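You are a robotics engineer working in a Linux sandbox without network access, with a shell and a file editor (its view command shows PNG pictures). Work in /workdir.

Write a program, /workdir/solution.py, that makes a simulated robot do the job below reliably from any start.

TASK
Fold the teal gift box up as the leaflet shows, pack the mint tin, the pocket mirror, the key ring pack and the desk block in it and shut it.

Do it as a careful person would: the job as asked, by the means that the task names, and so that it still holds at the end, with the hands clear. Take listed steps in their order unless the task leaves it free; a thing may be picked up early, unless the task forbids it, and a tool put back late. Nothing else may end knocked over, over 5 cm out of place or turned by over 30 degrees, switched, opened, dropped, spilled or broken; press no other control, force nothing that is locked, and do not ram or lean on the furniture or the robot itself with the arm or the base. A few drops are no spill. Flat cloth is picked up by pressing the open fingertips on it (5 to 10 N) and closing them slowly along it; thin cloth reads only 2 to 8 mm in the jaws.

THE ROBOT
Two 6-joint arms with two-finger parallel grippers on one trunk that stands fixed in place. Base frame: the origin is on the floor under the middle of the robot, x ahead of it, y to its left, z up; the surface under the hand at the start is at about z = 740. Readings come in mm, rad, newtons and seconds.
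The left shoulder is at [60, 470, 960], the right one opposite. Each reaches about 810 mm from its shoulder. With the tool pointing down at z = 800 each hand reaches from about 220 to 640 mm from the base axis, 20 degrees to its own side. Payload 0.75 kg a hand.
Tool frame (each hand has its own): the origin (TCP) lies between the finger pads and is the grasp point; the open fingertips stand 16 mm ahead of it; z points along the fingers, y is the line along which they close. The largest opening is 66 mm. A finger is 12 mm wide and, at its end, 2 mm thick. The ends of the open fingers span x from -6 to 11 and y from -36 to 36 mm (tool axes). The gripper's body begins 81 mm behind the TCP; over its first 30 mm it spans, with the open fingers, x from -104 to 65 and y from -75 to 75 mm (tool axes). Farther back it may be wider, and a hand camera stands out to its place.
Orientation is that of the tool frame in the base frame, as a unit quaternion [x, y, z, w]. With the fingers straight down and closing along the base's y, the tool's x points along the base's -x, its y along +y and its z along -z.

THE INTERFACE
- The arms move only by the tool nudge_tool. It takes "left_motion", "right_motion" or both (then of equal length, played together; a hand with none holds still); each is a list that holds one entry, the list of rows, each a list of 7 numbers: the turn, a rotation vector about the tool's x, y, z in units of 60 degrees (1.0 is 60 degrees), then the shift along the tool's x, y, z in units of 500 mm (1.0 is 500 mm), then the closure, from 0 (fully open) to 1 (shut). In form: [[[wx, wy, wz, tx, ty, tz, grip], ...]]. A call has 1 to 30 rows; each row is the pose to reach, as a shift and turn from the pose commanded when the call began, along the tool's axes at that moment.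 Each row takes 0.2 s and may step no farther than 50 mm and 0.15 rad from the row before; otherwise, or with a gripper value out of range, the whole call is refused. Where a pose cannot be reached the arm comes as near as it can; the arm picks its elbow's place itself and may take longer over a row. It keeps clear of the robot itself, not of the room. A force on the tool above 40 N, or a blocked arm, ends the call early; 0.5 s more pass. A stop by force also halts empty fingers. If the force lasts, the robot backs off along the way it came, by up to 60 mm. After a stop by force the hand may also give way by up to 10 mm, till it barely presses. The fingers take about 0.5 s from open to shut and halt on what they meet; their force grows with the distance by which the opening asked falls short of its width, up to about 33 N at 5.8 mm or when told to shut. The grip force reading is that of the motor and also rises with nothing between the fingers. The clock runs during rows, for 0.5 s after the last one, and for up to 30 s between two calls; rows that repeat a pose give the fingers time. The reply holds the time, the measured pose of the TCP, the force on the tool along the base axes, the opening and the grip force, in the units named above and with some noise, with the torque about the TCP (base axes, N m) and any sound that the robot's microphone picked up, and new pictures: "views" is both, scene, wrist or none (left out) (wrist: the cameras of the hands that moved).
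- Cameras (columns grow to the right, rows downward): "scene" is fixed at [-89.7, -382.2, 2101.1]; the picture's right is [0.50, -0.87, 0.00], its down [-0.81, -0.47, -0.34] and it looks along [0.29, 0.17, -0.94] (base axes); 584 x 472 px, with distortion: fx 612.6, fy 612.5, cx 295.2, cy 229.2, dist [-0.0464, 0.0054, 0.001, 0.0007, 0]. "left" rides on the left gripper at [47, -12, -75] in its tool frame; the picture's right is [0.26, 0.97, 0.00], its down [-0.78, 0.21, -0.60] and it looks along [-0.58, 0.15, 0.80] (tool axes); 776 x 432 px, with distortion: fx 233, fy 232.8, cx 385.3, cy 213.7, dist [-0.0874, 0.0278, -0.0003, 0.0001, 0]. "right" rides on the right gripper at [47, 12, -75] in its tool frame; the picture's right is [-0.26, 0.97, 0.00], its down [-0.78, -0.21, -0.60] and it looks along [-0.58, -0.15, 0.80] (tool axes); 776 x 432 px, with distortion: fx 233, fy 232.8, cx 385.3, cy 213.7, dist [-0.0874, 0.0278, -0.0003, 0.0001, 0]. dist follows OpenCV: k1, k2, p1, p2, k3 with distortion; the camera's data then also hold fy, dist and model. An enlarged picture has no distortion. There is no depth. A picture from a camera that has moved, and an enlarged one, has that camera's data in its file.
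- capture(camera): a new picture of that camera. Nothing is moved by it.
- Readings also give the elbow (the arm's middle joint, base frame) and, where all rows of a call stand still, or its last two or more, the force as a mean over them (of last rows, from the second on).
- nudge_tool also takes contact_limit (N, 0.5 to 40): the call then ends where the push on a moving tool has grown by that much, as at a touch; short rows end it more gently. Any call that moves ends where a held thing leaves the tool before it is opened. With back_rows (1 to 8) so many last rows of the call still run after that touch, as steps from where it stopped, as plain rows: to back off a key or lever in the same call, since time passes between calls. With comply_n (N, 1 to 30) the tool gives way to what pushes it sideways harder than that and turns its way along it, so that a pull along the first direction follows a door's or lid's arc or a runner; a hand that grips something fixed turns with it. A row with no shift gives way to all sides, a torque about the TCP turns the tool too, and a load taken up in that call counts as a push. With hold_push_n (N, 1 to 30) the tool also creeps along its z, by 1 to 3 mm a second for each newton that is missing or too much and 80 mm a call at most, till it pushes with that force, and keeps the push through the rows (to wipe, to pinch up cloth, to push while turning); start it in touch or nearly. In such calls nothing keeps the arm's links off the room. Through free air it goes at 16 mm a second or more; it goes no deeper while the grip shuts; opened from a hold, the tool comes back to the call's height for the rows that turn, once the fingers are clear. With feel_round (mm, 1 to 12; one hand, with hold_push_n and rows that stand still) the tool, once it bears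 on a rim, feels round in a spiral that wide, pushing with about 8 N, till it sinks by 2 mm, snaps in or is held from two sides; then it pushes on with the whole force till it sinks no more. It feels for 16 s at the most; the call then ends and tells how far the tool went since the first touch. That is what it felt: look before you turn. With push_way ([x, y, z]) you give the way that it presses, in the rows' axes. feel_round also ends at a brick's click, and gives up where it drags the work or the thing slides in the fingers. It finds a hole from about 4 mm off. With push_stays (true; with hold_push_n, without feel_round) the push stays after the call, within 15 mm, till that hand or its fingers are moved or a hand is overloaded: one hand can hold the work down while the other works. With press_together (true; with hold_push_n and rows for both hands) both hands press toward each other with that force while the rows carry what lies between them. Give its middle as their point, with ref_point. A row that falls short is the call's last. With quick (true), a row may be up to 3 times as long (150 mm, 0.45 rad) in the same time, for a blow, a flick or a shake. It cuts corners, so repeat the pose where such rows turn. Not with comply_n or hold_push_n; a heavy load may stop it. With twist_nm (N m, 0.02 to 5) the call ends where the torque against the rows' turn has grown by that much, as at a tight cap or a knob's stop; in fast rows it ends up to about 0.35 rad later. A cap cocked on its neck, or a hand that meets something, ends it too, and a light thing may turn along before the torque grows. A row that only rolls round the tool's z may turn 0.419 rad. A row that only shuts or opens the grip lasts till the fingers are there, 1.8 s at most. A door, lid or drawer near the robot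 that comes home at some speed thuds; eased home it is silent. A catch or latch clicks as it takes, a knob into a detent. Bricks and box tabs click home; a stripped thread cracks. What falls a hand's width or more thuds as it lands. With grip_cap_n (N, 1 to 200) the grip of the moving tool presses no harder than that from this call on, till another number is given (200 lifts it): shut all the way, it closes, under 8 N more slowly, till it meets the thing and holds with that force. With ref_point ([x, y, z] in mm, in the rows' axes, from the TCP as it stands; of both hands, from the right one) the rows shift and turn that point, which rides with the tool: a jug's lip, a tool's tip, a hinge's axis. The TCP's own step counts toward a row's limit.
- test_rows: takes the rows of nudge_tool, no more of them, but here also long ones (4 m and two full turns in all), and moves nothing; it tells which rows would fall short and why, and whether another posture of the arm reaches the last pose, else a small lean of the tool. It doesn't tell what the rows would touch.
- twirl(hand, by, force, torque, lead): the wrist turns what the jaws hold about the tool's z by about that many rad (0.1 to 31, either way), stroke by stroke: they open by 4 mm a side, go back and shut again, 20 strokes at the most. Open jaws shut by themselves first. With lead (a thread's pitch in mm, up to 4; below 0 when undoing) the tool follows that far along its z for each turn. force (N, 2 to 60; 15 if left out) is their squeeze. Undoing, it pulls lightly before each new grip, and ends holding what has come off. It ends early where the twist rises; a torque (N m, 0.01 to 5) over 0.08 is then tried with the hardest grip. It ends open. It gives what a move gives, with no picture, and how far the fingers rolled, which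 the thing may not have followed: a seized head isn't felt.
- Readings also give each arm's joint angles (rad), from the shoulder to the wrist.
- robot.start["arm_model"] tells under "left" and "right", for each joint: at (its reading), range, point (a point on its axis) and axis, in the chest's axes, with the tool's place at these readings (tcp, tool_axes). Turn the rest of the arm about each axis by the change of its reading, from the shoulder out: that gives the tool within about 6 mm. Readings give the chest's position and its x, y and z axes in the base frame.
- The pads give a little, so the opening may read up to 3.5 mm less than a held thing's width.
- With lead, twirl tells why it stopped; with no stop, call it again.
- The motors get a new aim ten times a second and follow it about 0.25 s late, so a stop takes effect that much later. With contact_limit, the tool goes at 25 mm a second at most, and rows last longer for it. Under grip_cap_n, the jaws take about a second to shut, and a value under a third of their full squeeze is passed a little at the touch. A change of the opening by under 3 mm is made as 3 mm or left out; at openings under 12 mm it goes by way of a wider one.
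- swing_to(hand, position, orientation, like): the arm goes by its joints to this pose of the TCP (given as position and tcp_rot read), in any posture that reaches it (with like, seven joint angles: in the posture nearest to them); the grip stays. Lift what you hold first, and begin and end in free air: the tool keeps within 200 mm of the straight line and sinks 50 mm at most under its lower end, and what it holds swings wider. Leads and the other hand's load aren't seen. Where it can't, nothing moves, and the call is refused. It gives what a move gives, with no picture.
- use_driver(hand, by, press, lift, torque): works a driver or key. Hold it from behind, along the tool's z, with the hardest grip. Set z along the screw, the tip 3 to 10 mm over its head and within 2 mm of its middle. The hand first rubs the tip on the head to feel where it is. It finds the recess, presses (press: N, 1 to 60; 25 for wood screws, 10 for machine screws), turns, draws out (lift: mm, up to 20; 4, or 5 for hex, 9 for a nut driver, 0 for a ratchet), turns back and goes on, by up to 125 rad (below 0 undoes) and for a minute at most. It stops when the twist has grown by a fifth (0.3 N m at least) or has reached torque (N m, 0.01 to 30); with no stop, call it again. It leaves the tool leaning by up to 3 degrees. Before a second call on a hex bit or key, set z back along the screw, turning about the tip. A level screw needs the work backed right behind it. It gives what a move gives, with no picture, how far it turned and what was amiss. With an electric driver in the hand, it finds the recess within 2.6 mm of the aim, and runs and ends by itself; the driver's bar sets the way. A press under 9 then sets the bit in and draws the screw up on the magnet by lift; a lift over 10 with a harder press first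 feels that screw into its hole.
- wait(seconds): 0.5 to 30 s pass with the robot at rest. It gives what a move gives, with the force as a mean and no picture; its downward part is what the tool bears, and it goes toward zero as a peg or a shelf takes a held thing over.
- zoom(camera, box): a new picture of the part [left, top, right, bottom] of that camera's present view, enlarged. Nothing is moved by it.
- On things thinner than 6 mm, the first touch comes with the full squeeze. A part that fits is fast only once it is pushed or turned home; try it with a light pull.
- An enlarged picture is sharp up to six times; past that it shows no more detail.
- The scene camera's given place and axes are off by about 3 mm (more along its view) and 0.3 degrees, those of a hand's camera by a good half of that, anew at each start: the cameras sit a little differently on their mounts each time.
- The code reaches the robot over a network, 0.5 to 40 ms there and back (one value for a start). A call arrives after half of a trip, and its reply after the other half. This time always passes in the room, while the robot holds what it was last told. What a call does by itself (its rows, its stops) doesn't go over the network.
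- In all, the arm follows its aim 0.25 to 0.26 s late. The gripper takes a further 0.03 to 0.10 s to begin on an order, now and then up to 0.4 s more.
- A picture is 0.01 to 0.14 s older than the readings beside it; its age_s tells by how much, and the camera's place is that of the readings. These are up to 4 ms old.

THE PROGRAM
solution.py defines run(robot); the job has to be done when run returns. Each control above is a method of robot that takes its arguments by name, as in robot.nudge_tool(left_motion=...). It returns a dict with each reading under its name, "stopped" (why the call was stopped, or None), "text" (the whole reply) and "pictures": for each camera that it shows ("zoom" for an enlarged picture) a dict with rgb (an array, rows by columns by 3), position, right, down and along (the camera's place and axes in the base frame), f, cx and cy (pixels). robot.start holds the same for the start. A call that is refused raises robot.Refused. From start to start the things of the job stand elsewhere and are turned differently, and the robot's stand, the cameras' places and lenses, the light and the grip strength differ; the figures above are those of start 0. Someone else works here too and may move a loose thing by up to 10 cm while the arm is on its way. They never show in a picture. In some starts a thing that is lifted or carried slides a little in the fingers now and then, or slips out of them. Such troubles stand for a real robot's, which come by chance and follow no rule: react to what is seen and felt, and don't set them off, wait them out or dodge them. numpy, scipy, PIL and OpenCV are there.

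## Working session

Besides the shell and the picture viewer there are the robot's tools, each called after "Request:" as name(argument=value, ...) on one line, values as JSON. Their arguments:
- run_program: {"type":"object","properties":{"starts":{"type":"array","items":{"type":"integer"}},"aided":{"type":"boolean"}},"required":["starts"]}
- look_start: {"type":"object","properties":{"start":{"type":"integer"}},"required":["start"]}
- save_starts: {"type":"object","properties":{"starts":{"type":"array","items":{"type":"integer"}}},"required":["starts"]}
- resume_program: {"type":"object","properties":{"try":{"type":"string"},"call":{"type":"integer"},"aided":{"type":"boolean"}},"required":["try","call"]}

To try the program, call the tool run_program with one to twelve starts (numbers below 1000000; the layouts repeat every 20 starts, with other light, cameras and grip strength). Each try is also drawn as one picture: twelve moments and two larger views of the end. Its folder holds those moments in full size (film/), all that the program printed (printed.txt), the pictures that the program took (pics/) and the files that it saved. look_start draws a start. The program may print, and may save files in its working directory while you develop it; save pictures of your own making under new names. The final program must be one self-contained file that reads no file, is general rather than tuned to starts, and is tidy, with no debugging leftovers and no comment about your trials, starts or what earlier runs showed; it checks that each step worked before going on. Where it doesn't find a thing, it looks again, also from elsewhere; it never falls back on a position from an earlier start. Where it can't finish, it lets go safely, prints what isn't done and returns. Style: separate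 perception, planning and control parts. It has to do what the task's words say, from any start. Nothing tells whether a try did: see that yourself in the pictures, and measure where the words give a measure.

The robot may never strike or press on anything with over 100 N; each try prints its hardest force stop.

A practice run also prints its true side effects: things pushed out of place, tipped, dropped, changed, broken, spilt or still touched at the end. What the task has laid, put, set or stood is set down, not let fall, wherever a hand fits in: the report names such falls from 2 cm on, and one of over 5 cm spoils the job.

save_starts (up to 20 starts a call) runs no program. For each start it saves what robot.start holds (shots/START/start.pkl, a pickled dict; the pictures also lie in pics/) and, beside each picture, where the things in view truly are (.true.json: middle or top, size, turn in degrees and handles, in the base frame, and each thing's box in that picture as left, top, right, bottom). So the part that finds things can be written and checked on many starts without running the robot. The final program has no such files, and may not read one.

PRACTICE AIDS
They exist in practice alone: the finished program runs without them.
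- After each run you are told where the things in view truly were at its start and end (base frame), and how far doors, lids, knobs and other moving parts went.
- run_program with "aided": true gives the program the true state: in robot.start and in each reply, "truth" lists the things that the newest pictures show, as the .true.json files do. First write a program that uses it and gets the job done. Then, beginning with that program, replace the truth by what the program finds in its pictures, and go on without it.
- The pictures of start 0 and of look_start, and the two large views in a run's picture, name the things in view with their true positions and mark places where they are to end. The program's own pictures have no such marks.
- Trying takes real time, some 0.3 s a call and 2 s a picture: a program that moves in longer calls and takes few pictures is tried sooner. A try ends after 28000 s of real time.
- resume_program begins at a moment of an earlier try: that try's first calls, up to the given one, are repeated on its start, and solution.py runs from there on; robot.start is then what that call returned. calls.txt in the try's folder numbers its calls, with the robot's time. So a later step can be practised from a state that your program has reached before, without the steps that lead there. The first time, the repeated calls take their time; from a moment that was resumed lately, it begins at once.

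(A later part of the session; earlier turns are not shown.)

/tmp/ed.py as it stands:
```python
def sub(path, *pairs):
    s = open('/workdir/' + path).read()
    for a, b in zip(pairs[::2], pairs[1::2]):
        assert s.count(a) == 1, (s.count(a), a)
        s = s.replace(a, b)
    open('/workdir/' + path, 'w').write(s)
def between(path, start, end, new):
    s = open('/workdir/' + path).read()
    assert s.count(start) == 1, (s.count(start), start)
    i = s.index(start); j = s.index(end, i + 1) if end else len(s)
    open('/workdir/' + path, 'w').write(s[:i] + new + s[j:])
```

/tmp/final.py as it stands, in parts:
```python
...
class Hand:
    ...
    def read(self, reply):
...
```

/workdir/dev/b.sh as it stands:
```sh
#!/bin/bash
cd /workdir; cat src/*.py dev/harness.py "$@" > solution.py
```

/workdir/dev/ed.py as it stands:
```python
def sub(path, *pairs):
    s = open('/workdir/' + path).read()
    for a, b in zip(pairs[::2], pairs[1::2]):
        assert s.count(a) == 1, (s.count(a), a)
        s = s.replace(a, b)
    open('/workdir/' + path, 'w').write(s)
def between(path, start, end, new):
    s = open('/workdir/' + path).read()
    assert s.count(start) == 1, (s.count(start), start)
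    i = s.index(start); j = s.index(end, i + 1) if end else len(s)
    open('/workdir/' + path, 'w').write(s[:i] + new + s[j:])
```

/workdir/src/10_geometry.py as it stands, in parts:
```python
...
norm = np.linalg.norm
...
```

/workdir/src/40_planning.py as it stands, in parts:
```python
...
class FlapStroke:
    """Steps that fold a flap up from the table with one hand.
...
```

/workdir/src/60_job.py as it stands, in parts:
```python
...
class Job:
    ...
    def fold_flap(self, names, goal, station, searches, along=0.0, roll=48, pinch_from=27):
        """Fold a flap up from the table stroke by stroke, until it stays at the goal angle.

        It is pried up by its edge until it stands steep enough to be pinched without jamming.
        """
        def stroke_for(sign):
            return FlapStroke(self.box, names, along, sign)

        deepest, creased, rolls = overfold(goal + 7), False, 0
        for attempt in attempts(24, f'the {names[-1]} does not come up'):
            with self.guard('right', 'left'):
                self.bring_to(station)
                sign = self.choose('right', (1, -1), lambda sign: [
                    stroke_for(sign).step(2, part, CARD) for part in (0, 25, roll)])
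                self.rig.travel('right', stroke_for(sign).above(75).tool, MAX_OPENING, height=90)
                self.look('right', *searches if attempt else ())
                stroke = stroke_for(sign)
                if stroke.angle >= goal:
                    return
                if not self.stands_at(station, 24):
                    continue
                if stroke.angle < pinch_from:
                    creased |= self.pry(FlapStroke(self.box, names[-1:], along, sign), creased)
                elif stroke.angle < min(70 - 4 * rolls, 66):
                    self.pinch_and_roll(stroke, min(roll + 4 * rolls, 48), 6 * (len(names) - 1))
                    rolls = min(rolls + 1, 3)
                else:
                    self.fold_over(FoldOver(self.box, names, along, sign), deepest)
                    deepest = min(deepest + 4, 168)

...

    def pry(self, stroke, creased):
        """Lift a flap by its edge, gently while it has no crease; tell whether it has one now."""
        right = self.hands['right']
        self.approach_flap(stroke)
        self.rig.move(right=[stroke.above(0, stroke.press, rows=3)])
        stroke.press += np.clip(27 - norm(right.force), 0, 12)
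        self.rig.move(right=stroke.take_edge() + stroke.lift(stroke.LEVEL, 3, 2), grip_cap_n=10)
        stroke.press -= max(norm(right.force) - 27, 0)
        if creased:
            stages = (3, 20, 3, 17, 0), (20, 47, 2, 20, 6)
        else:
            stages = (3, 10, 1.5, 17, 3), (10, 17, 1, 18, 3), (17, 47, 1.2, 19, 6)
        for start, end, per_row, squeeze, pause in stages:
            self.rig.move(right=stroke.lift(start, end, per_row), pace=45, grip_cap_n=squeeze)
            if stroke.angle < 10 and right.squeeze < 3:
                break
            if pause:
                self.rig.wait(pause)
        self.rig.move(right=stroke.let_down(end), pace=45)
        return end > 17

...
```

```bash
cd /workdir; cat runs/071_start108/printed.txt; wc -l runs/071_start108/calls.txt; sed -n 520,560p runs/071_start108/calls.txt | cut -c1-220; grep -h "STOP" runs/072_start*/out.txt | cut -c1-150
```

```text
Stopped: the right lid wing does not come up. Not done: creasing the wings and the flap, raising the back wall, packing the items, shutting the lid
679 runs/071_start108/calls.txt
520 1014.8 s nudge_tool
521 1014.8 s capture
522 1014.9 s zoom
523 1016.5 s nudge_tool
524 1017.3 s nudge_tool
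525 1018.6 s nudge_tool
526 1019.7 s nudge_tool
527 1022.5 s nudge_tool
528 1024.5 s nudge_tool
529 1027.7 s nudge_tool
530 1028.8 s nudge_tool
531 1028.8 s capture
532 1028.9 s zoom
533 1030.7 s nudge_tool
534 1031.4 s nudge_tool
535 1032.5 s nudge_tool
536 1033.7 s nudge_tool
537 1036.9 s nudge_tool
538 1038.7 s nudge_tool
539 1041.8 s nudge_tool
540 1043.0 s nudge_tool
541 1043.0 s capture
542 1043.1 s zoom
543 1045.0 s nudge_tool
544 1045.7 s nudge_tool
545 1046.8 s nudge_tool
546 1047.9 s nudge_tool
547 1050.7 s nudge_tool
548 1052.4 s nudge_tool
549 1055.6 s nudge_tool
550 1056.7 s nudge_tool
551 1056.8 s capture
552 1056.8 s zoom
553 1058.7 s nudge_tool
554 1059.5 s nudge_tool
555 1060.6 s nudge_tool
556 1061.7 s nudge_tool
557 1064.5 s nudge_tool
558 1066.6 s nudge_tool
559 1069.8 s nudge_tool
560 1070.9 s nudge_tool
  STOP c84 ['fold_flap', 'pry', 'move'] stopped in row 2 (right hand): the force on the tool passed 
  STOP c99 ['fold_flap', 'pry', 'move'] stopped in row 2 (right hand): the force on the tool passed 
  STOP c397 ['lock_front', 'double_front', 'work_front'] stopped (left hand): the held thing left the tool; the comma
  STOP c767 ['raise_back', 'lift_lid'] the lid has sunk back
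  STOP c845 ['pack', 'transfer', 'move'] stopped in row 5 (left hand): the held thing left the tool; 
  STOP c882 ['pack', 'transfer'] the key ring pack is not in the fingers
  STOP c909 ['pack', 'transfer', 'travel'] stopped in row 1 (left hand): the held thing left the tool; 
  STOP c947 ['pack', 'transfer', 'move'] stopped in row 5 (left hand): the held thing left the tool; 
  STOP c759 ['pack', 'transfer'] the key ring pack is not in the fingers
  STOP c97 ['fold_flap', 'pinch_and_roll', 'move'] stopped in row 8 (right hand): the force on the tool passed 
  STOP c175 ['fold_flap', 'pinch_and_roll', 'move'] stopped in row 6 (right hand): the force on the tool passed 
  STOP c187 ['fold_flap', 'pinch_and_roll', 'move'] stopped in row 7 (right hand): the force on the tool passed 
  STOP c711 ['pack', 'transfer'] the mint tin is not in the fingers
  STOP c88 ['fold_flap', 'pry', 'move'] stopped in row 2 (right hand): the force on the tool passed 
  STOP c201 ['fold_flap', 'fold_over', 'move'] stopped (right hand): the held thing left the tool; the comm
  STOP c100 ['fold_flap', 'pry', 'move'] stopped in row 6 (right hand): the force on the tool passed 
  STOP c256 ['fold_flap', 'pinch_and_roll', 'move'] stopped in row 3 (right hand): the force on the tool passed 
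  STOP c587 ['fold_flap', 'pry', 'move'] stopped in row 9 (right hand): the force on the tool passed 
  STOP c783 ['pack', 'transfer'] the mint tin is not in the fingers
  STOP c211 ['fold_ear', 'move', 'dev_send'] stopped in row 22 (right hand): the force on the tool passed
  STOP c669 ['pack', 'transfer'] the pocket mirror is not in the fingers
  STOP c159 ['fold_flap', 'pry', 'move'] stopped in row 6 (right hand): the force on the tool passed 
  STOP c659 ['raise_back', 'lift_lid'] the lid has sunk back
  STOP c685 ['raise_back', 'lift_lid'] the lid has sunk back
  STOP c711 ['raise_back', 'lift_lid'] the lid has sunk back
  STOP c737 ['raise_back', 'lift_lid'] the lid has sunk back
  STOP c763 ['raise_back', 'lift_lid'] the lid has sunk back
  STOP c789 ['raise_back', 'lift_lid'] the lid has sunk back
  STOP c815 ['raise_back', 'lift_lid'] the lid has sunk back
  STOP c841 ['raise_back', 'lift_lid'] the lid has sunk back
  STOP c780 ['raise_back', 'lift_lid'] the lid has sunk back
  STOP c852 ['pack', 'transfer', 'move'] stopped in row 5 (left hand): the held thing left the tool; 
  STOP c83 ['fold_flap', 'pry', 'move'] stopped in row 1 (right hand): the force on the tool passed 
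  STOP c112 ['fold_flap', 'pinch_and_roll', 'move'] stopped in row 20 (right hand): the force on the tool passed
  STOP c165 ['fold_flap', 'pry', 'move'] stopped in row 7 (right hand): the force on the tool passed 
  STOP c210 ['fold_flap', 'pinch_and_roll', 'move'] stopped in row 6 (right hand): the force on the tool passed 
  STOP c767 ['pack', 'transfer'] the key ring pack is not in the fingers
```

```bash
cd /workdir; cat src/50_control.py
```

```text
# ============================================================================
# Control
# ============================================================================

class Stopped(Exception):
    """A motion could not be planned or ended before its last row."""


class Chain:
    """Kinematics of one arm, from the model that the robot reports."""
    JOINTS = [0, 1, 3, 4, 5, 6]

    def __init__(self, model, chest):
        def column(key):
            return np.array(model[key], float)[self.JOINTS]

        self.rest, self.limits = column('at'), column('range')
        self.points = column('point') + chest
        self.axes = np.array([unit(axis) for axis in column('axis')])
        tool = Rotation.from_matrix(np.array(model['tool_axes']).T).as_matrix()
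        self.tool = pose(np.array(model['tcp']) + chest, tool)

    def links(self, joints):
        """The tool's pose, and a point on each joint's axis with that axis."""
        frame, points, axes = np.eye(4), [], []
        for point, axis, angle in zip(self.points, self.axes, joints - self.rest):
            points.append(frame[:3, :3] @ point + frame[:3, 3])
            axes.append(frame[:3, :3] @ axis)
            frame = frame @ about(point, from_rotvec(axis * angle))
        return frame @ self.tool, np.array(points), np.array(axes)

    def forward(self, joints):
        return self.links(joints)[0]

    def jacobian(self, joints):
        tool, points, axes = self.links(joints)
        return tool, np.vstack([np.cross(axes, tool[:3, 3] - points).T, axes.T])

    def weight_torques(self, joints):
        tool, points, axes = self.links(joints)
        masses = ((0.8, (points[1] + points[2]) / 2, 2),
                  (0.7, (points[2] + points[4]) / 2, 3),
                  (0.9, 0.55 * points[4] + 0.45 * tool[:3, 3] - 8 * tool[:3, 0], 6))
        torques = np.zeros(6)
        for mass, centre, carriers in masses:
            moments = np.cross(centre - points, -9.81e-3 * mass * UP)
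            torques[:carriers] += (axes * moments).sum(1)[:carriers]
        return torques

    def inverse(self, goal, joints):
        """The joint angles near the given ones that reach a pose, or None."""
        scale = np.array([1, 1, 1, 200, 200, 200.0])
        for _ in range(60):
            tool, jacobian = self.jacobian(joints)
            swing = to_rotvec(goal[:3, :3] @ tool[:3, :3].T)
            error = np.r_[goal[:3, 3] - tool[:3, 3], swing] * scale
            if norm(error) < 0.05:
                return joints
            jacobian *= scale[:, None]
            change = np.linalg.solve(jacobian.T @ jacobian + 100 * np.eye(6), jacobian.T @ error)
            joints = np.clip(joints + change * min(1, 0.4 / np.abs(change).max()), *self.limits.T)
        return None

    def posture(self, goal):
        """The elbow-up joint angles that reach a pose, or None."""
        azimuth = math.radians(heading(goal[:3, 3] - self.points[0]))
        yaw = math.radians(heading(np.cross(goal[:3, 1], UP)))
        roll = np.clip((azimuth - yaw + math.pi) % math.tau - math.pi, -2.9, 2.9)
        sense = self.axes[0, 2]
        return self.inverse(goal, np.array([sense * azimuth, 0.4, 1.3, 0, 1.5, sense * roll]))


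class Hand:
    """One arm: turns wanted poses and pushes into poses to command.

    The joints are soft and have friction, so each command leads its aim by the
    friction lag, the sag under the arm's weight and the give under the push.
    """
    LAG = np.radians([0.28, 0.75, 0.45, 0.22, 0.22, 0.4])
    SAG = np.radians([0, 0.19, 0.11, 0, 0, 0])
    GIVE = np.radians([0.55, 0.2, 0.25, 0.57, 0.57, 1.0])

    def __init__(self, side, start):
        self.side = side
        self.chain = Chain(start['arm_model'][side], np.array(start['chest position']))
        self.offsets = np.zeros(6)
        self.mount = np.eye(4)
        self.read(start)
        self.opening = self.width
        self.forget_command()

    def read(self, reply):
        rotation = Rotation.from_quat(reply[self.side + '_tcp_rot']).as_matrix()
        self.reading = pose(reply[self.side + '_position'], rotation)
        coarse = np.array(reply[self.side + '_joint angles'])[Chain.JOINTS]
        fine = self.chain.inverse(self.reading, coarse)
        self.joints = coarse if fine is None else fine
        self.width = reply[self.side + '_grip_width']
        self.force = np.array(reply[self.side + '_force'])
        self.squeeze = reply[self.side + '_gripper_force']

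    def forget_command(self):
        """After a stop the robot's command is the pose that it reads."""
        self.command, self.aim = self.reading, self.joints
        self.lead, self.give, self.relief, self.bias, self.wrench = np.zeros((5, 6))

    @property
    def tool(self):
        return self.chain.forward(self.joints + self.offsets)

    @property
    def aimed_tool(self):
        return self.chain.forward(self.aim + self.offsets)

    @property
    def miss(self):
        """How far the tool stands from where it is aimed."""
        return (self.tool - self.aimed_tool)[:3, 3]

    def posture(self, goal):
        joints = self.chain.posture(goal)
        if joints is None:
            raise Stopped(f'the {self.side} hand cannot reach {goal[:3, 3].round()}')
        return joints - self.offsets

    def aim_at(self, joints, wrench):
        """Under a firm press the lead is kept from adding to the motors' downward force."""
        levers = self.chain.jacobian(joints)[1].T * [1e-3, 1e-3, 1e-3, 1, 1, 1]
        compliance = self.GIVE[:, None] * levers
        give = compliance @ wrench
        travel = joints + give - self.aim - self.give
        self.lead = np.clip(self.lead + travel / math.radians(0.15), -1, 1)
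        rise = np.linalg.lstsq(compliance, self.lead * self.LAG, rcond=1e-4)[0][2]
        self.relief = -compliance[:, 2] * rise * np.interp(-wrench[2], [14, 22], [0, 1])
        self.aim, self.give, self.wrench = joints, give, wrench
        return self.row()

    def row(self):
        sag = self.SAG * self.chain.weight_torques(self.aim)
        joints = self.aim + self.give + self.relief + self.lead * self.LAG - sag + self.bias
        return self.chain.forward(joints), self.opening

    def rows_needed(self, step, pace):
        distance, angle = gap(self.aimed_tool, step.tool)
        push = norm(step.wrench[:3] - self.wrench[:3])
        return max(step.rows, math.ceil(max(distance / pace, angle * 300 / pace, push / 8) - 1e-3))

    def rows_to(self, step, count):
        start, wrench, opening = self.aimed_tool, self.wrench, self.opening
        rows = []
        for share in np.arange(1, count + 1) / count:
            joints = self.chain.inverse(blend(start, step.tool, share), self.aim + self.offsets)
            if joints is None:
                raise Stopped(f'the {self.side} hand cannot reach {step.tool[:3, 3].round()}')
            if step.opening is not None:
                self.opening = opening + (step.opening - opening) * share
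            rows.append(self.aim_at(joints - self.offsets, wrench + (step.wrench - wrench) * share))
        return rows

    def rows_by_joints(self, goal):
        start, end = self.aim, self.posture(goal)
        distance, angle = gap(self.aimed_tool, goal)
        count = math.ceil(max(distance / 38, angle / 0.12, np.abs(end - start).max() / 0.13, 1))
        return [self.aim_at(start + (end - start) * share, np.zeros(6))
                for share in np.arange(1, count + 1) / count]

    def trim_row(self):
        """A row that takes out what the joints still miss of their aim."""
        error = self.aim - self.joints
        off = np.abs(error) > np.radians([0.1, 0.1, 0.12, 0.25, 0.25, 0.4])
        engaged = np.abs(self.lead) > 0.99
        short = engaged & (np.sign(error) == np.sign(self.lead))
        self.bias = self.bias + off * error * np.where(short, 0.8, 0.5 * engaged)
        self.lead = np.where(off & ~short, np.sign(error), self.lead)
        return self.row()


class Rig:
    """Both arms and the cameras behind the robot's interface."""

    def __init__(self, robot):
        self.robot = robot
        self.hands = {side: Hand(side, robot.start) for side in ('left', 'right')}
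        self.clicks = 0

    def note(self, reply):
        self.clicks += sum(line.count('click') for line in re.findall('heard.*', reply['text']))
        for hand in self.hands.values():
            if hand.side + '_position' in reply:
                hand.read(reply)
        return reply

    def move(self, pace=30, **plans):
        """Play lists of steps, given under 'left' and 'right', at up to pace mm a row."""
        options = {key: plans.pop(key) for key in list(plans) if key not in self.hands}
        before = {side: dict(vars(self.hands[side])) for side in plans}
        rows = {side: [] for side in plans}
        try:
            for steps in zip(*plans.values()):
                moves = [(self.hands[side], step) for side, step in zip(plans, steps)]
                count = max(hand.rows_needed(step, pace) for hand, step in moves)
                for hand, step in moves:
                    rows[hand.side] += hand.rows_to(step, count)
        except Stopped:
            for side, state in before.items():
                vars(self.hands[side]).update(state)
            raise
        self.send(rows, **options)

    def send(self, rows, loaded=False, **options):
        """Play rows. Unless loaded, go on where the robot stops because the grip has eased."""
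        while any(rows.values()):
            rows = self.split_long_rows(rows)
            motions = {}
            for side, track in rows.items():
                hand = self.hands[side]
                motions[side + '_motion'] = [[self.encode(inv(hand.command) @ tool, opening)
                                              for tool, opening in track[:30]]]
                hand.command = track[:30][-1][0]
            reply = self.note(self.robot.nudge_tool(**motions, **options))
            eased = re.search(r'row (\d+) .(\w+) hand.*left the tool', reply['stopped'] or '')
            played = 30
            if eased and not loaded:
                played = int(eased[1])
                for side in sorted(rows, key=lambda side: side == eased[2]):
                    self.set_command(side, rows[side][:played][-1][0])
            else:
                self.check(reply, rows)
            rows = {side: track[played:] for side, track in rows.items()}

    def check(self, reply, sides):
        if reply['stopped'] or 'out of reach' in reply['text']:
            for side, hand in self.hands.items():
                if side in sides or side in (reply['stopped'] or ''):
                    hand.forget_command()
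            raise Stopped(reply['stopped'] or 'out of reach')

    def split_long_rows(self, rows):
        last = {side: self.hands[side].command for side in rows}
        result = {side: [] for side in rows}
        for together in zip(*rows.values()):
            gaps = [gap(last[side], tool) for side, (tool, _) in zip(rows, together)]
            count = max(1, math.ceil(max(max(d / 49, a / 0.148) for d, a in gaps)))
            for side, (tool, opening) in zip(rows, together):
                result[side] += [(blend(last[side], tool, (i + 1) / count), opening)
                                 for i in range(count)]
                last[side] = tool
        return result

    @staticmethod
    def encode(change, opening):
        row = np.r_[to_rotvec(change[:3, :3]) / (math.pi / 3), change[:3, 3] / 500,
                    np.clip(1 - opening / MAX_OPENING, 0, 1)]
        return [float(value) for value in row]

    def travel(self, side, goal, opening=None, height=TRAVEL_HEIGHT, **options):
        """Go to a pose through free air, by way of the given height over the table."""
        hand = self.hands[side]
        rows, start = [], hand.aimed_tool
        hand.posture(goal)
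        far = norm((goal - start)[:2, 3]) > 40 or gap(start, goal)[1] > 0.35
        if far and start[2, 3] < TABLE + height - 5:
            step = Step(shifted(start, UP * (TABLE + height - start[2, 3])))
            rows += hand.rows_to(step, hand.rows_needed(step, 35))
        if opening is not None:
            hand.opening = opening
        if far and goal[2, 3] < TABLE + height - 5:
            rows += hand.rows_by_joints(shifted(goal, UP * (TABLE + height - goal[2, 3])))
        rows += hand.rows_by_joints(goal)
        self.send({side: rows + rows[-1:] * 2}, **options)
        if gap(hand.tool, goal)[0] > 8:
            self.anchor(side)

    def anchor(self, side):
        hand = self.hands[side]
        hand.bias = np.zeros(6)
        self.set_command(side, hand.row()[0])

    def set_command(self, side, command):
        """Rows count from the robot's last command, which a stop leaves unknown: give it a known one."""
        hand = self.hands[side]
        try:
            reply = self.note(self.robot.swing_to(
                hand=side, position=command[:3, 3].tolist(),
                orientation=Rotation.from_matrix(command[:3, :3]).as_quat().tolist(),
                like=np.insert(hand.joints, 2, 0).tolist()))
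        except self.robot.Refused:
            hand.command = hand.reading
            return
        hand.command = command
        self.check(reply, [side])

    def trim(self, side):
        self.send({side: [self.hands[side].trim_row()]})

    def touch_down(self, side, plan):
        """Feel for the work in two light presses, and shift the plan to the height found."""
        for press in (4, 15):
            self.move(**{side: [plan.above(0, press, rows=3)]})
            plan.origin = plan.origin + (self.hands[side].miss[2] - 0.3) * UP

    def wait(self, seconds):
        self.note(self.robot.wait(seconds=seconds))

    def hand_picture(self, side):
        """A picture from a hand's camera, and that camera's nominal pose on the tool."""
        picture = self.note(self.robot.capture(camera=side))['pictures'][side]
        return picture, inv(self.hands[side].reading) @ camera_pose(picture)

    def scene_picture(self, window):
        reply = self.robot.zoom(camera='scene', box=[int(round(edge)) for edge in window])
        return self.note(reply)['pictures']['zoom']
```

```bash
cd /workdir; cat > /tmp/p.py <<'EOF'
exec(open('dev/ed.py').read())
sub('src/60_job.py',
'''                    creased |= self.pry(FlapStroke(self.box, names[-1:], along, sign), creased)
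''',
'''                    spare = 0 if creased else min(3 * attempt, 9)
                    creased |= self.pry(FlapStroke(self.box, names[-1:], along, sign), creased, spare)
''',
'''    def pry(self, stroke, creased):
        """Lift a flap by its edge, gently while it has no crease; tell whether it has one now."""
''',
'''    def pry(self, stroke, creased, spare):
        """Lift a flap by its edge, gently while it has no crease; tell whether it has one now.

        Where the fingertips press too lightly, up to spare newtons are added.
        """
''',
'''        stroke.press += np.clip(27 - norm(right.force), 0, 12)
''',
'''        stroke.press += np.clip(27 - norm(right.force), 0, spare)
''')
EOF
python3 /tmp/p.py; grep -n "spare" src/60_job.py; awk 'length>112' src/*.py; dev/b.sh; timeout 560 python3 dev/dry.py 3 2>&1 | tail -5
```

```text
283:                    spare = 0 if creased else min(3 * attempt, 9)
284:                    creased |= self.pry(FlapStroke(self.box, names[-1:], along, sign), creased, spare)
297:    def pry(self, stroke, creased, spare):
300:        Where the fingertips press too lightly, up to spare newtons are added.
305:        stroke.press += np.clip(27 - norm(right.force), 0, spare)
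3 sim 960 ['\n', 'DONE\n']
```

```bash
cd /workdir; cat src/10_geometry.py src/20_box.py src/30_perception.py
```

```text
"""Fold the teal gift box, pack the four items in it and shut it.

Lengths are in mm, forces in N, angles in degrees (joint angles in rad).
Parts: geometry, the box model, perception, planning, control and the job.
"""
import contextlib
import copy
import itertools
import math
import re
from collections import namedtuple

import cv2
import numpy as np
from scipy.optimize import least_squares
from scipy.spatial.transform import Rotation

# ============================================================================
# Geometry
# ============================================================================

TABLE = 740.0
X, Y, UP = np.eye(3)
inv = np.linalg.inv
norm = np.linalg.norm


def sin(degrees):
    return math.sin(math.radians(degrees))


def cos(degrees):
    return math.cos(math.radians(degrees))


def unit(vector):
    return np.asarray(vector, float) / norm(vector)


def heading(vector):
    return math.degrees(math.atan2(vector[1], vector[0]))


def from_rotvec(vector):
    return cv2.Rodrigues(np.asarray(vector, float))[0]


def to_rotvec(rotation):
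    return Rotation.from_matrix(rotation).as_rotvec()


def turn(axis, degrees):
    return from_rotvec(unit(axis) * math.radians(degrees))


def pose(position, rotation):
    result = np.eye(4)
    result[:3, :3], result[:3, 3] = rotation, position
    return result


def table_pose(x, y, yaw):
    return pose([x, y, TABLE], turn(UP, yaw))


def about(point, rotation):
    """The motion that applies a rotation about a point."""
    return pose(point - rotation @ point, rotation)


def twist(vector):
    return pose(vector[:3], from_rotvec(vector[3:]))


def shifted(frame, offset):
    return pose(frame[:3, 3] + offset, frame[:3, :3])


def apply(frame, points):
    return np.asarray(points, float) @ frame[:3, :3].T + frame[:3, 3]


def blend(start, end, share):
    swing = to_rotvec(start[:3, :3].T @ end[:3, :3])
    return pose(start[:3, 3] + (end[:3, 3] - start[:3, 3]) * share,
                start[:3, :3] @ from_rotvec(swing * share))


def gap(start, end):
    """Distance (mm) and turn (rad) between two poses."""
    return (norm(end[:3, 3] - start[:3, 3]),
            norm(to_rotvec(start[:3, :3].T @ end[:3, :3])))


# ============================================================================
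# The box model
#
# Box frame: the origin is on the table under the middle of the base, +y runs
# toward the lid and +x toward the right side. Outlines are those of the flat
# blank, counter-clockwise from the crease; a fold angle is 0 when flat.
# ============================================================================

CARD = 3.0
Panel = namedtuple('Panel', 'parent crease outward width outline')


def make_panel(parent, outline):
    """A panel whose crease runs from the outline's last point to its first."""
    outline = np.array([[x, y, 0.0] for x, y in outline])
    crease = (outline[0] + outline[-1]) / 2 + UP * CARD / 2
    outward = unit(np.cross(UP, outline[0] - outline[-1]))
    width = ((outline - crease) @ outward).max()
    return Panel(parent, crease, outward, width, outline)


def make_panels():
    def mirrored(outline):
        return [(-x, y) for x, y in outline[::-1]]

    def symmetric(half):
        return half + mirrored(half)

    panels = {'base': make_panel(None, symmetric([(96.5, -101.5), (96.5, 101.5)]))}
    for name, parent, half in (
            ('front wall', 'base', [(-97.8, -101.5), (-97.8, -151.6)]),
            ('wall top', 'front wall', [(-93.8, -151.6), (-93.8, -158)]),
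            ('inner wall', 'wall top', [(-93.8, -158), (-90.7, -205.6)]),
            ('back wall', 'base', [(97.8, 101.5), (97.8, 153.2)]),
            ('lid', 'back wall', [(91.6, 153.2), (91.6, 346)]),
            ('lid flap', 'lid', [(87, 346), (75.6, 388)])):
        panels[name] = make_panel(parent, symmetric(half))
    for name, parent, outline in (
            ('side', 'base', [(96.5, -98), (146.2, -98), (146.2, 98), (96.5, 98)]),
            ('front ear', 'side', [(99.2, -98), (99.2, -157.2), (134, -157.2),
                                   (144, -136.8), (144, -98)]),
            ('back ear', 'side', [(144, 98), (144, 136.8), (134, 156.4),
                                  (99.2, 156.4), (99.2, 98)]),
            ('lid wing', 'lid', [(91.6, 159), (105, 165), (118, 178), (134, 204.8),
                                 (134, 322.8), (91.6, 339)])):
        for hand, points in (('right ', outline), ('left ', mirrored(outline))):
            panels[hand + name] = make_panel(
                hand + parent if parent == 'side' else parent, points)
    return panels


PANELS = make_panels()
TAB = [(36, -205.5), (37.5, -208.5), (69, -208.5), (70.4, -205.5)]
SLOT = [(34.8, -96.8), (71.6, -96.8), (71.6, -92), (34.8, -92)]


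class Box:
    """Where the box stands and how far each crease is folded."""

    def __init__(self, frame, angles=None):
        self.frame = frame
        self.angles = dict(angles or {name: 0.0 for name in PANELS if name != 'base'})

    @property
    def lid_angle(self):
        """The lid's angle to the table, which is 180 when it is shut."""
        return self.angles['back wall'] + self.angles['lid']

    def point(self, x, y, z=CARD):
        return apply(self.frame, [x, y, z])

    def direction(self, vector):
        return self.frame[:3, :3] @ vector

    def holds(self, place):
        """Whether a place (x, y) on the table lies within the base."""
        local = apply(inv(self.frame), [*place, TABLE])
        return (np.abs(local[:2]) < PANELS['base'].outline.max(0)[:2]).all()

    def panel_frames(self, **folds):
        """For each panel, the motion that takes it from the flat blank to the world."""
        angles = {**self.angles, **folds}
        frames = {'base': self.frame}
        for name, panel in PANELS.items():
            if panel.parent:
                fold = turn(np.cross(panel.outward, UP), angles[name])
                frames[name] = frames[panel.parent] @ about(panel.crease, fold)
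        return frames

    def crease(self, name):
        """Middle of a crease and the way that its panel points when unfolded."""
        panel = PANELS[name]
        parent = self.panel_frames()[panel.parent]
        return apply(parent, panel.crease), parent[:3, :3] @ panel.outward

    def hinges(self):
        """Name, middle and axis of each crease."""
        frames = self.panel_frames()
        return [(name, apply(frames[name], panel.crease),
                 frames[name][:3, :3] @ np.cross(panel.outward, UP))
                for name, panel in PANELS.items() if panel.parent]


def springback(angle):
    """The angle at which a crease stays after it was held at the given one."""
    return max(0.0, 0.635 * (angle - 10))


def overfold(angle):
    """The angle at which a crease has to be held so as to stay at the given one."""
    return angle / 0.635 + 10


# ============================================================================
# Perception: the box
#
# The card's faces are teal and its cut edges tan. The model is cast into the
# pictures, and moved and folded until its teal parts cover those that are seen.
# ============================================================================

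Solid = namedtuple('Solid', 'panel outline normals offsets teal')
FOLDS = [name for name in PANELS if name != 'base']


def make_solid(panel, outline, hole=False):
    """A convex piece of card as bounding planes, each of them teal or not."""
    edges = np.roll(outline, -1, 0) - outline
    sides = np.cross(edges, UP) / norm(edges, axis=1, keepdims=True)
    offsets = (sides * outline).sum(1)
    creases = np.array([other.crease for name, other in PANELS.items()
                        if panel in (name, other.parent)])
    joined = np.abs(creases @ sides.T - offsets).min(0) < 0.1
    return Solid(panel, outline, np.vstack([UP, -UP, sides]),
                 np.r_[CARD + 0.05 * hole, 0.05 * hole, offsets],
                 np.r_[True, True, joined] & (not hole))


def make_solids():
    solids = [make_solid(name, panel.outline) for name, panel in PANELS.items()]
    for sign in (1, -1):
        for panel, outline in (('inner wall', TAB), ('base', SLOT)):
            points = np.array([[sign * x, y, 0.0] for x, y in outline[::sign]])
            solids.append(make_solid(panel, points, hole=outline is SLOT))
    return solids


def make_rims():
    """Points along both faces of every solid's outline, with their tangents and solids."""
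    rims = []
    for index, solid in enumerate(SOLIDS):
        for start, end in zip(solid.outline, np.roll(solid.outline, -1, 0)):
            count = int(norm(end - start) / 5)
            rims += [(start + (end - start) * (i + 0.5) / count + height * UP, unit(end - start), index)
                     for i in range(count) for height in (0, CARD)]
    return [np.array(column) for column in zip(*rims)]


def carried_by(names):
    """The indices of the solids that move when these creases fold."""
    def carried(panel):
        return panel is not None and (panel in names or carried(PANELS[panel].parent))

    return [index for index, solid in enumerate(SOLIDS) if carried(solid.panel)]


def all_but(indices):
    return [index for index in range(len(SOLIDS)) if index not in indices]


SOLIDS = make_solids()
RIM_POINTS, RIM_TANGENTS, RIM_SOLIDS = make_rims()


def camera_pose(picture):
    axes = np.stack([picture['right'], picture['down'], picture['along']], 1)
    return pose(picture['position'], Rotation.from_matrix(axes).as_matrix())


class View:
    """A picture with the pose of its camera, and how far off that pose may be.

    Its evidence is 1 on teal, -1 on the table and other light things, and 0 on
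    the dark robot, which may hide either. Seams are the thin, speckled lines
    that cut edges draw across the teal.
    """

    def __init__(self, picture, eye, slack=(0.01, 0.001)):
        self.picture, self.eye = picture, eye
        self.slack = np.repeat(slack, 3)
        self.colours = cv2.GaussianBlur(picture['rgb'].astype(np.float32), (0, 0), 0.7)
        red, green, blue = cv2.split(self.colours)
        teal = green - red > 0.18 * (green + red + 20)
        light = (red - blue > 0.2 * red + 8) | (red > 0.72 * np.percentile(red[::4, ::4], 92))
        teal, light, patch = teal.astype(np.uint8), light.astype(np.uint8), np.ones((9, 9))
        seams = (cv2.morphologyEx(teal, cv2.MORPH_CLOSE, patch) > teal) & cv2.dilate(light, patch)
        self.evidence = np.where(teal, 1, -1.0 * (light | seams)).astype(np.float32)
        self.seams = cv2.blur(cv2.dilate(seams, np.ones((5, 5))).astype(np.float32), (5, 5))
        self.contrast = green - red

    def pixels(self, points):
        """Where points show; those that the lens cannot take in land far outside."""
        local = (points - self.eye[:3, 3]) @ self.eye[:3, :3]
        x, y = (local[..., axis] / np.maximum(local[..., 2], 1e-3) for axis in (0, 1))
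        k1, k2, p1, p2, k3 = self.picture.get('dist', np.zeros(5))
        square = np.minimum(x * x + y * y, 4)
        gain = 1 + square * (k1 + square * (k2 + square * k3))
        x, y = np.clip([x, y], -9, 9)
        column = x * gain + 2 * p1 * x * y + p2 * (square + 2 * x * x)
        row = y * gain + 2 * p2 * x * y + p1 * (square + 2 * y * y)
        return np.stack([self.picture['cx'] + self.picture['f'] * column,
                         self.picture['cy'] + self.picture.get('fy', self.picture['f']) * row], -1)

    def shows(self, pixels, margin=3):
        size = np.array(self.evidence.shape[::-1])
        return ((pixels > margin) & (pixels < size - 1 - margin)).all(-1)


def sample(image, pixels):
    return cv2.remap(image, pixels.astype(np.float32), None, cv2.INTER_LINEAR)


def cast(frames, eye, rays, indices, behind=None):
    """For each ray from the eye: the inverse of its length to the card, the solid and its colour."""
    if behind is None:
        behind = np.zeros(len(rays), np.float32), np.full(len(rays), -1), np.zeros(len(rays), bool)
    nearness, owner, teal = (array.copy() for array in behind)
    rays = np.ascontiguousarray(rays.T, np.float32)
    for index in indices:
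        solid = SOLIDS[index]
        frame = frames[solid.panel]
        normals = solid.normals @ frame[:3, :3].T
        clearance = normals @ (eye[:3, 3] - frame[:3, 3]) - solid.offsets + 1e-6
        rates = (normals / -clearance[:, None]).astype(np.float32) @ rays
        facing = clearance > 0
        if not facing.any():
            continue
        entry = rates[facing].min(0)
        hit = np.flatnonzero((entry > nearness) & (entry > rates[~facing].max(0)))
        nearness[hit], owner[hit] = entry[hit], index
        teal[hit] = solid.teal[facing][rates[:, hit][facing].argmin(0)]
    return nearness, owner, teal


def table_grid(centre, count, pitch):
    steps = np.arange(-count, count + 1) * pitch
    x, y = np.meshgrid(centre[0] + steps, centre[1] + steps)
    return np.stack([x, y, np.full(x.shape, centre[2])], -1)


def unknown_in(searches):
    return [name for options in searches for name in options[0]]


def sample_settings(box, searches):
    """The panels' frames as they were last known, and for some of the settings to be searched."""
    return [box.panel_frames(**option) for options in [[{}], *searches] for option in options[::-13]]


def locate(box, views, searches=(), reach=130, swing=18):
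    """The box's pose to a few mm, by sliding its image over the pictures on the table's plane.

    Panels whose folds are still to be found may account for teal, but need not lie on it;
    nor need the base of the formed box, which the items may cover.
    """
    pitch, size = 5.0, 72
    margin, centre = int(reach / pitch), box.point(0, 90)
    loose = carried_by(unknown_in(searches))
    if box.angles['front wall'] > 80:
        loose += [index for index, solid in enumerate(SOLIDS) if solid.panel == 'base']
    settings = sample_settings(box, searches)
    turns = np.arange(-swing, swing + 1, 2.0)
    offsets = table_grid(np.zeros(3), margin, pitch)
    scores = -0.3 * np.abs(turns)[:, None, None] - 0.1 * norm(offsets, axis=-1)
    for view in views:
        seen = sample(view.evidence, view.pixels(table_grid(centre, size + margin, pitch)))
        seen = np.dstack([np.minimum(seen, 0), np.maximum(seen, 0)])
        rays = table_grid(centre, size, pitch).reshape(-1, 3) - view.eye[:3, 3]
        sure = cast(box.panel_frames(), view.eye, rays, all_but(loose))[2]
        possible = np.any([sure] + [cast(frames, view.eye, rays, loose)[2] for frames in settings], 0)
        drawn = np.stack([sure, possible], -1).reshape(2 * size + 1, -1, 2).astype(np.float32)
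        for score, angle in zip(scores, turns):
            spin = cv2.getRotationMatrix2D((size, size), -angle, 1)
            score += cv2.matchTemplate(seen, cv2.warpAffine(drawn, spin, drawn.shape[:2]), cv2.TM_CCORR)
    best = np.unravel_index(scores.argmax(), scores.shape)
    return shifted(about(centre, turn(UP, turns[best[0]])) @ box.frame, offsets[best[1:]])


def best_folds(box, views, options):
    """Of several settings of some creases, the one that agrees best with the pictures."""
    moving = carried_by(options[0])
    settings = [box.panel_frames(**option) for option in options]
    corners = np.vstack([apply(frames[SOLIDS[index].panel], SOLIDS[index].outline)
                         for frames in settings[::3] for index in moving])
    scores = -1e-3 * np.array([sum(abs(angle - box.angles[name]) for name, angle in option.items())
                               for option in options])
    for view in views:
        local = apply(inv(view.eye), corners)
        spread = np.clip(local[:, :2] / np.maximum(local[:, 2:], 1), [-1.7, -1], [1.7, 1])
        x, y = np.meshgrid(*np.linspace(spread.min(0), spread.max(0), 130).T)
        rays = np.stack([x, y, np.ones(x.shape)], -1) @ view.eye[:3, :3].T
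        pixels = view.pixels(view.eye[:3, 3] + rays)
        evidence, seams = sample(view.evidence, pixels), sample(view.seams, pixels)
        rays, evidence, seams = (values[evidence != 0] for values in (rays, evidence, seams))
        rest = cast(settings[0], view.eye, rays, all_but(moving))
        for number, frames in enumerate(settings):
            _, owner, teal = cast(frames, view.eye, rays, moving, rest)
            scores[number] += evidence @ teal + 4 * seams @ ((owner >= 0) & ~teal)
    return options[scores.argmax()]


def teal_borders(box, view):
    """Rim points where the model's teal ends in a view, with the one-pixel step that leaves the teal."""
    frames = box.panel_frames()
    placing = np.array([frames[solid.panel] for solid in SOLIDS])[RIM_SOLIDS]
    points = np.einsum('nij,nj->ni', placing[:, :3, :3], RIM_POINTS) + placing[:, :3, 3]
    tangents = np.einsum('nij,nj->ni', placing[:, :3, :3], RIM_TANGENTS)
    shown = view.shows(view.pixels(points))
    points, tangents, solids = points[shown], tangents[shown], RIM_SOLIDS[shown]
    rays = points - view.eye[:3, 3]
    across = np.cross(rays, tangents)
    across /= norm(across, axis=1, keepdims=True)
    across /= norm(view.pixels(points + across) - view.pixels(points), axis=1, keepdims=True)
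    before, after = (cast(frames, view.eye, rays + step * across, all_but(())) for step in (-1.2, 1.2))
    border = (before[2] != after[2]) & ((before[1] == solids) | (after[1] == solids))
    across[after[2]] *= -1
    return points[border], across[border], solids[border]


def match_borders(box, view, radius):
    """The model's borders that are seen within so many pixels, and by how many they are missed."""
    points, across, solids = teal_borders(box, view)
    if not len(points):
        return points, across, solids, np.zeros(0)
    steps = np.arange(-radius - 2, radius + 2.1, 0.5)
    start = view.pixels(points)
    pixels = start[:, None] + (view.pixels(points + across) - start)[:, None] * steps[:, None]
    evidence, contrast = sample(view.evidence, pixels), sample(view.contrast, pixels)
    drop = contrast[:, 3:-5] - contrast[:, 5:-3]
    ends = (evidence[:, :-8] > 0.5) & (np.minimum(evidence[:, 6:-2], evidence[:, 8:]) < -0.4)
    scores = drop * ends * (1 - 0.5 * (steps[4:-4] / radius) ** 2)
    best = scores.argmax(1)
    seen = np.flatnonzero((scores.max(1) > 5) & (best > 0) & (best < drop.shape[1] - 1))
    low, peak, high = (drop[seen, best[seen] + step] for step in (-1, 0, 1))
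    between = np.clip((high - low) / np.maximum(2 * (2 * peak - low - high), 1e-3), -1, 1)
    return points[seen], across[seen], solids[seen], steps[4:-4][best[seen]] + 0.5 * between


Fit = namedtuple('Fit', 'box eyes covariance matches')


def refine(box, views, slack, radii):
    """Fit the box's pose, its folds and the cameras' poses to the borders that are seen.

    Slack tells how far off x, y, yaw and each of FOLDS may be.
    """
    sigma = np.concatenate([slack] + [view.slack for view in views])
    state = np.zeros(len(sigma))
    eyes, fitted = [view.eye for view in views], box
    views = [copy.copy(view) for view in views]
    for radius in radii:
        levers, misses = [], []
        for number, view in enumerate(views):
            points, across, solids, miss = match_borders(fitted, view, radius)
            gradient = across / (across ** 2).sum(1, keepdims=True)

            def turning(origin):
                return np.radians(np.cross(points - origin, gradient))

            lever = np.zeros((len(points), len(sigma)))
            lever[:, :2], lever[:, 2] = gradient[:, :2], turning(fitted.frame[:3, 3])[:, 2]
            for column, (name, origin, axis) in enumerate(fitted.hinges(), 3):
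                lever[:, column] = turning(origin) @ axis * np.isin(solids, carried_by([name]))
            first = len(slack) + 6 * number
            lever[:, first:first + 6] = -np.hstack([gradient, turning(view.eye[:3, 3])])
            levers.append(lever)
            misses.append(miss)
        lever, miss = np.vstack(levers), np.concatenate(misses)
        change = np.zeros(len(sigma))
        for scale in (0.6, 0.4, 0.3, 0.25, 0.25):
            weight = 1 / (1 + ((miss - lever @ change) / (scale * radius + 0.4)) ** 2) ** 2
            weighted = lever.T * weight / (0.3 * radius + 0.6) ** 2
            information = weighted @ lever + np.diag(sigma ** -2.0)
            change = np.linalg.solve(information, weighted @ miss - state / sigma ** 2)
        state += change
        fitted = Box(shifted(box.frame @ pose(np.zeros(3), turn(UP, state[2])), [*state[:2], 0]),
                     {name: box.angles[name] + state[3 + i] for i, name in enumerate(FOLDS)})
        for view, eye, offset in zip(views, eyes, state[len(slack):].reshape(-1, 6)):
            view.eye = pose(eye[:3, 3] + offset[:3], from_rotvec(np.radians(offset[3:])) @ eye[:3, :3])
    return Fit(fitted, [view.eye for view in views], inv(information),
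               [int((np.abs(miss) < 1.2).sum()) for miss in misses])


def fold_slack(box, unknown, give):
    """Creases that were never folded lie flat; the others give a little."""
    return [10 if name in unknown else give if abs(box.angles[name]) > 1 else 0.05 for name in FOLDS]


def refolded(box, views, searches):
    for options in searches:
        box = Box(box.frame, {**box.angles, **best_folds(box, views, options)})
    return box


def fit_from(box, views, searches):
    for radii, give in (((12, 8, 5, 4), 0.05), ((5, 3, 2, 2), 3)):
        box = refolded(box, views, searches)
        fit = refine(box, views, [10, 10, 3] + fold_slack(box, unknown_in(searches), give), radii)
        box, views = fit.box, [moved(view, eye) for view, eye in zip(views, fit.eyes)]
    return fit


def track(box, views, searches):
    """Find the box again. Each search lists the settings that some creases may now have."""
    guesses = [locate(box, views, searches)]
    if gap(guesses[0], box.frame)[0] > 9:
        for frame in (locate(box, views), locate(refolded(box, views, searches), views), box.frame):
            if all(gap(frame, guess)[0] > 9 for guess in guesses):
                guesses.append(frame)
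    fits = [fit_from(Box(frame, box.angles), views, searches) for frame in guesses]
    return max(fits, key=lambda fit: sum(fit.matches))


def moved(view, eye):
    view = copy.copy(view)
    view.eye = eye
    return view


def angles_of(name, low, high):
    return [{name: float(angle)} for angle in range(low, high + 1, 2)]
```

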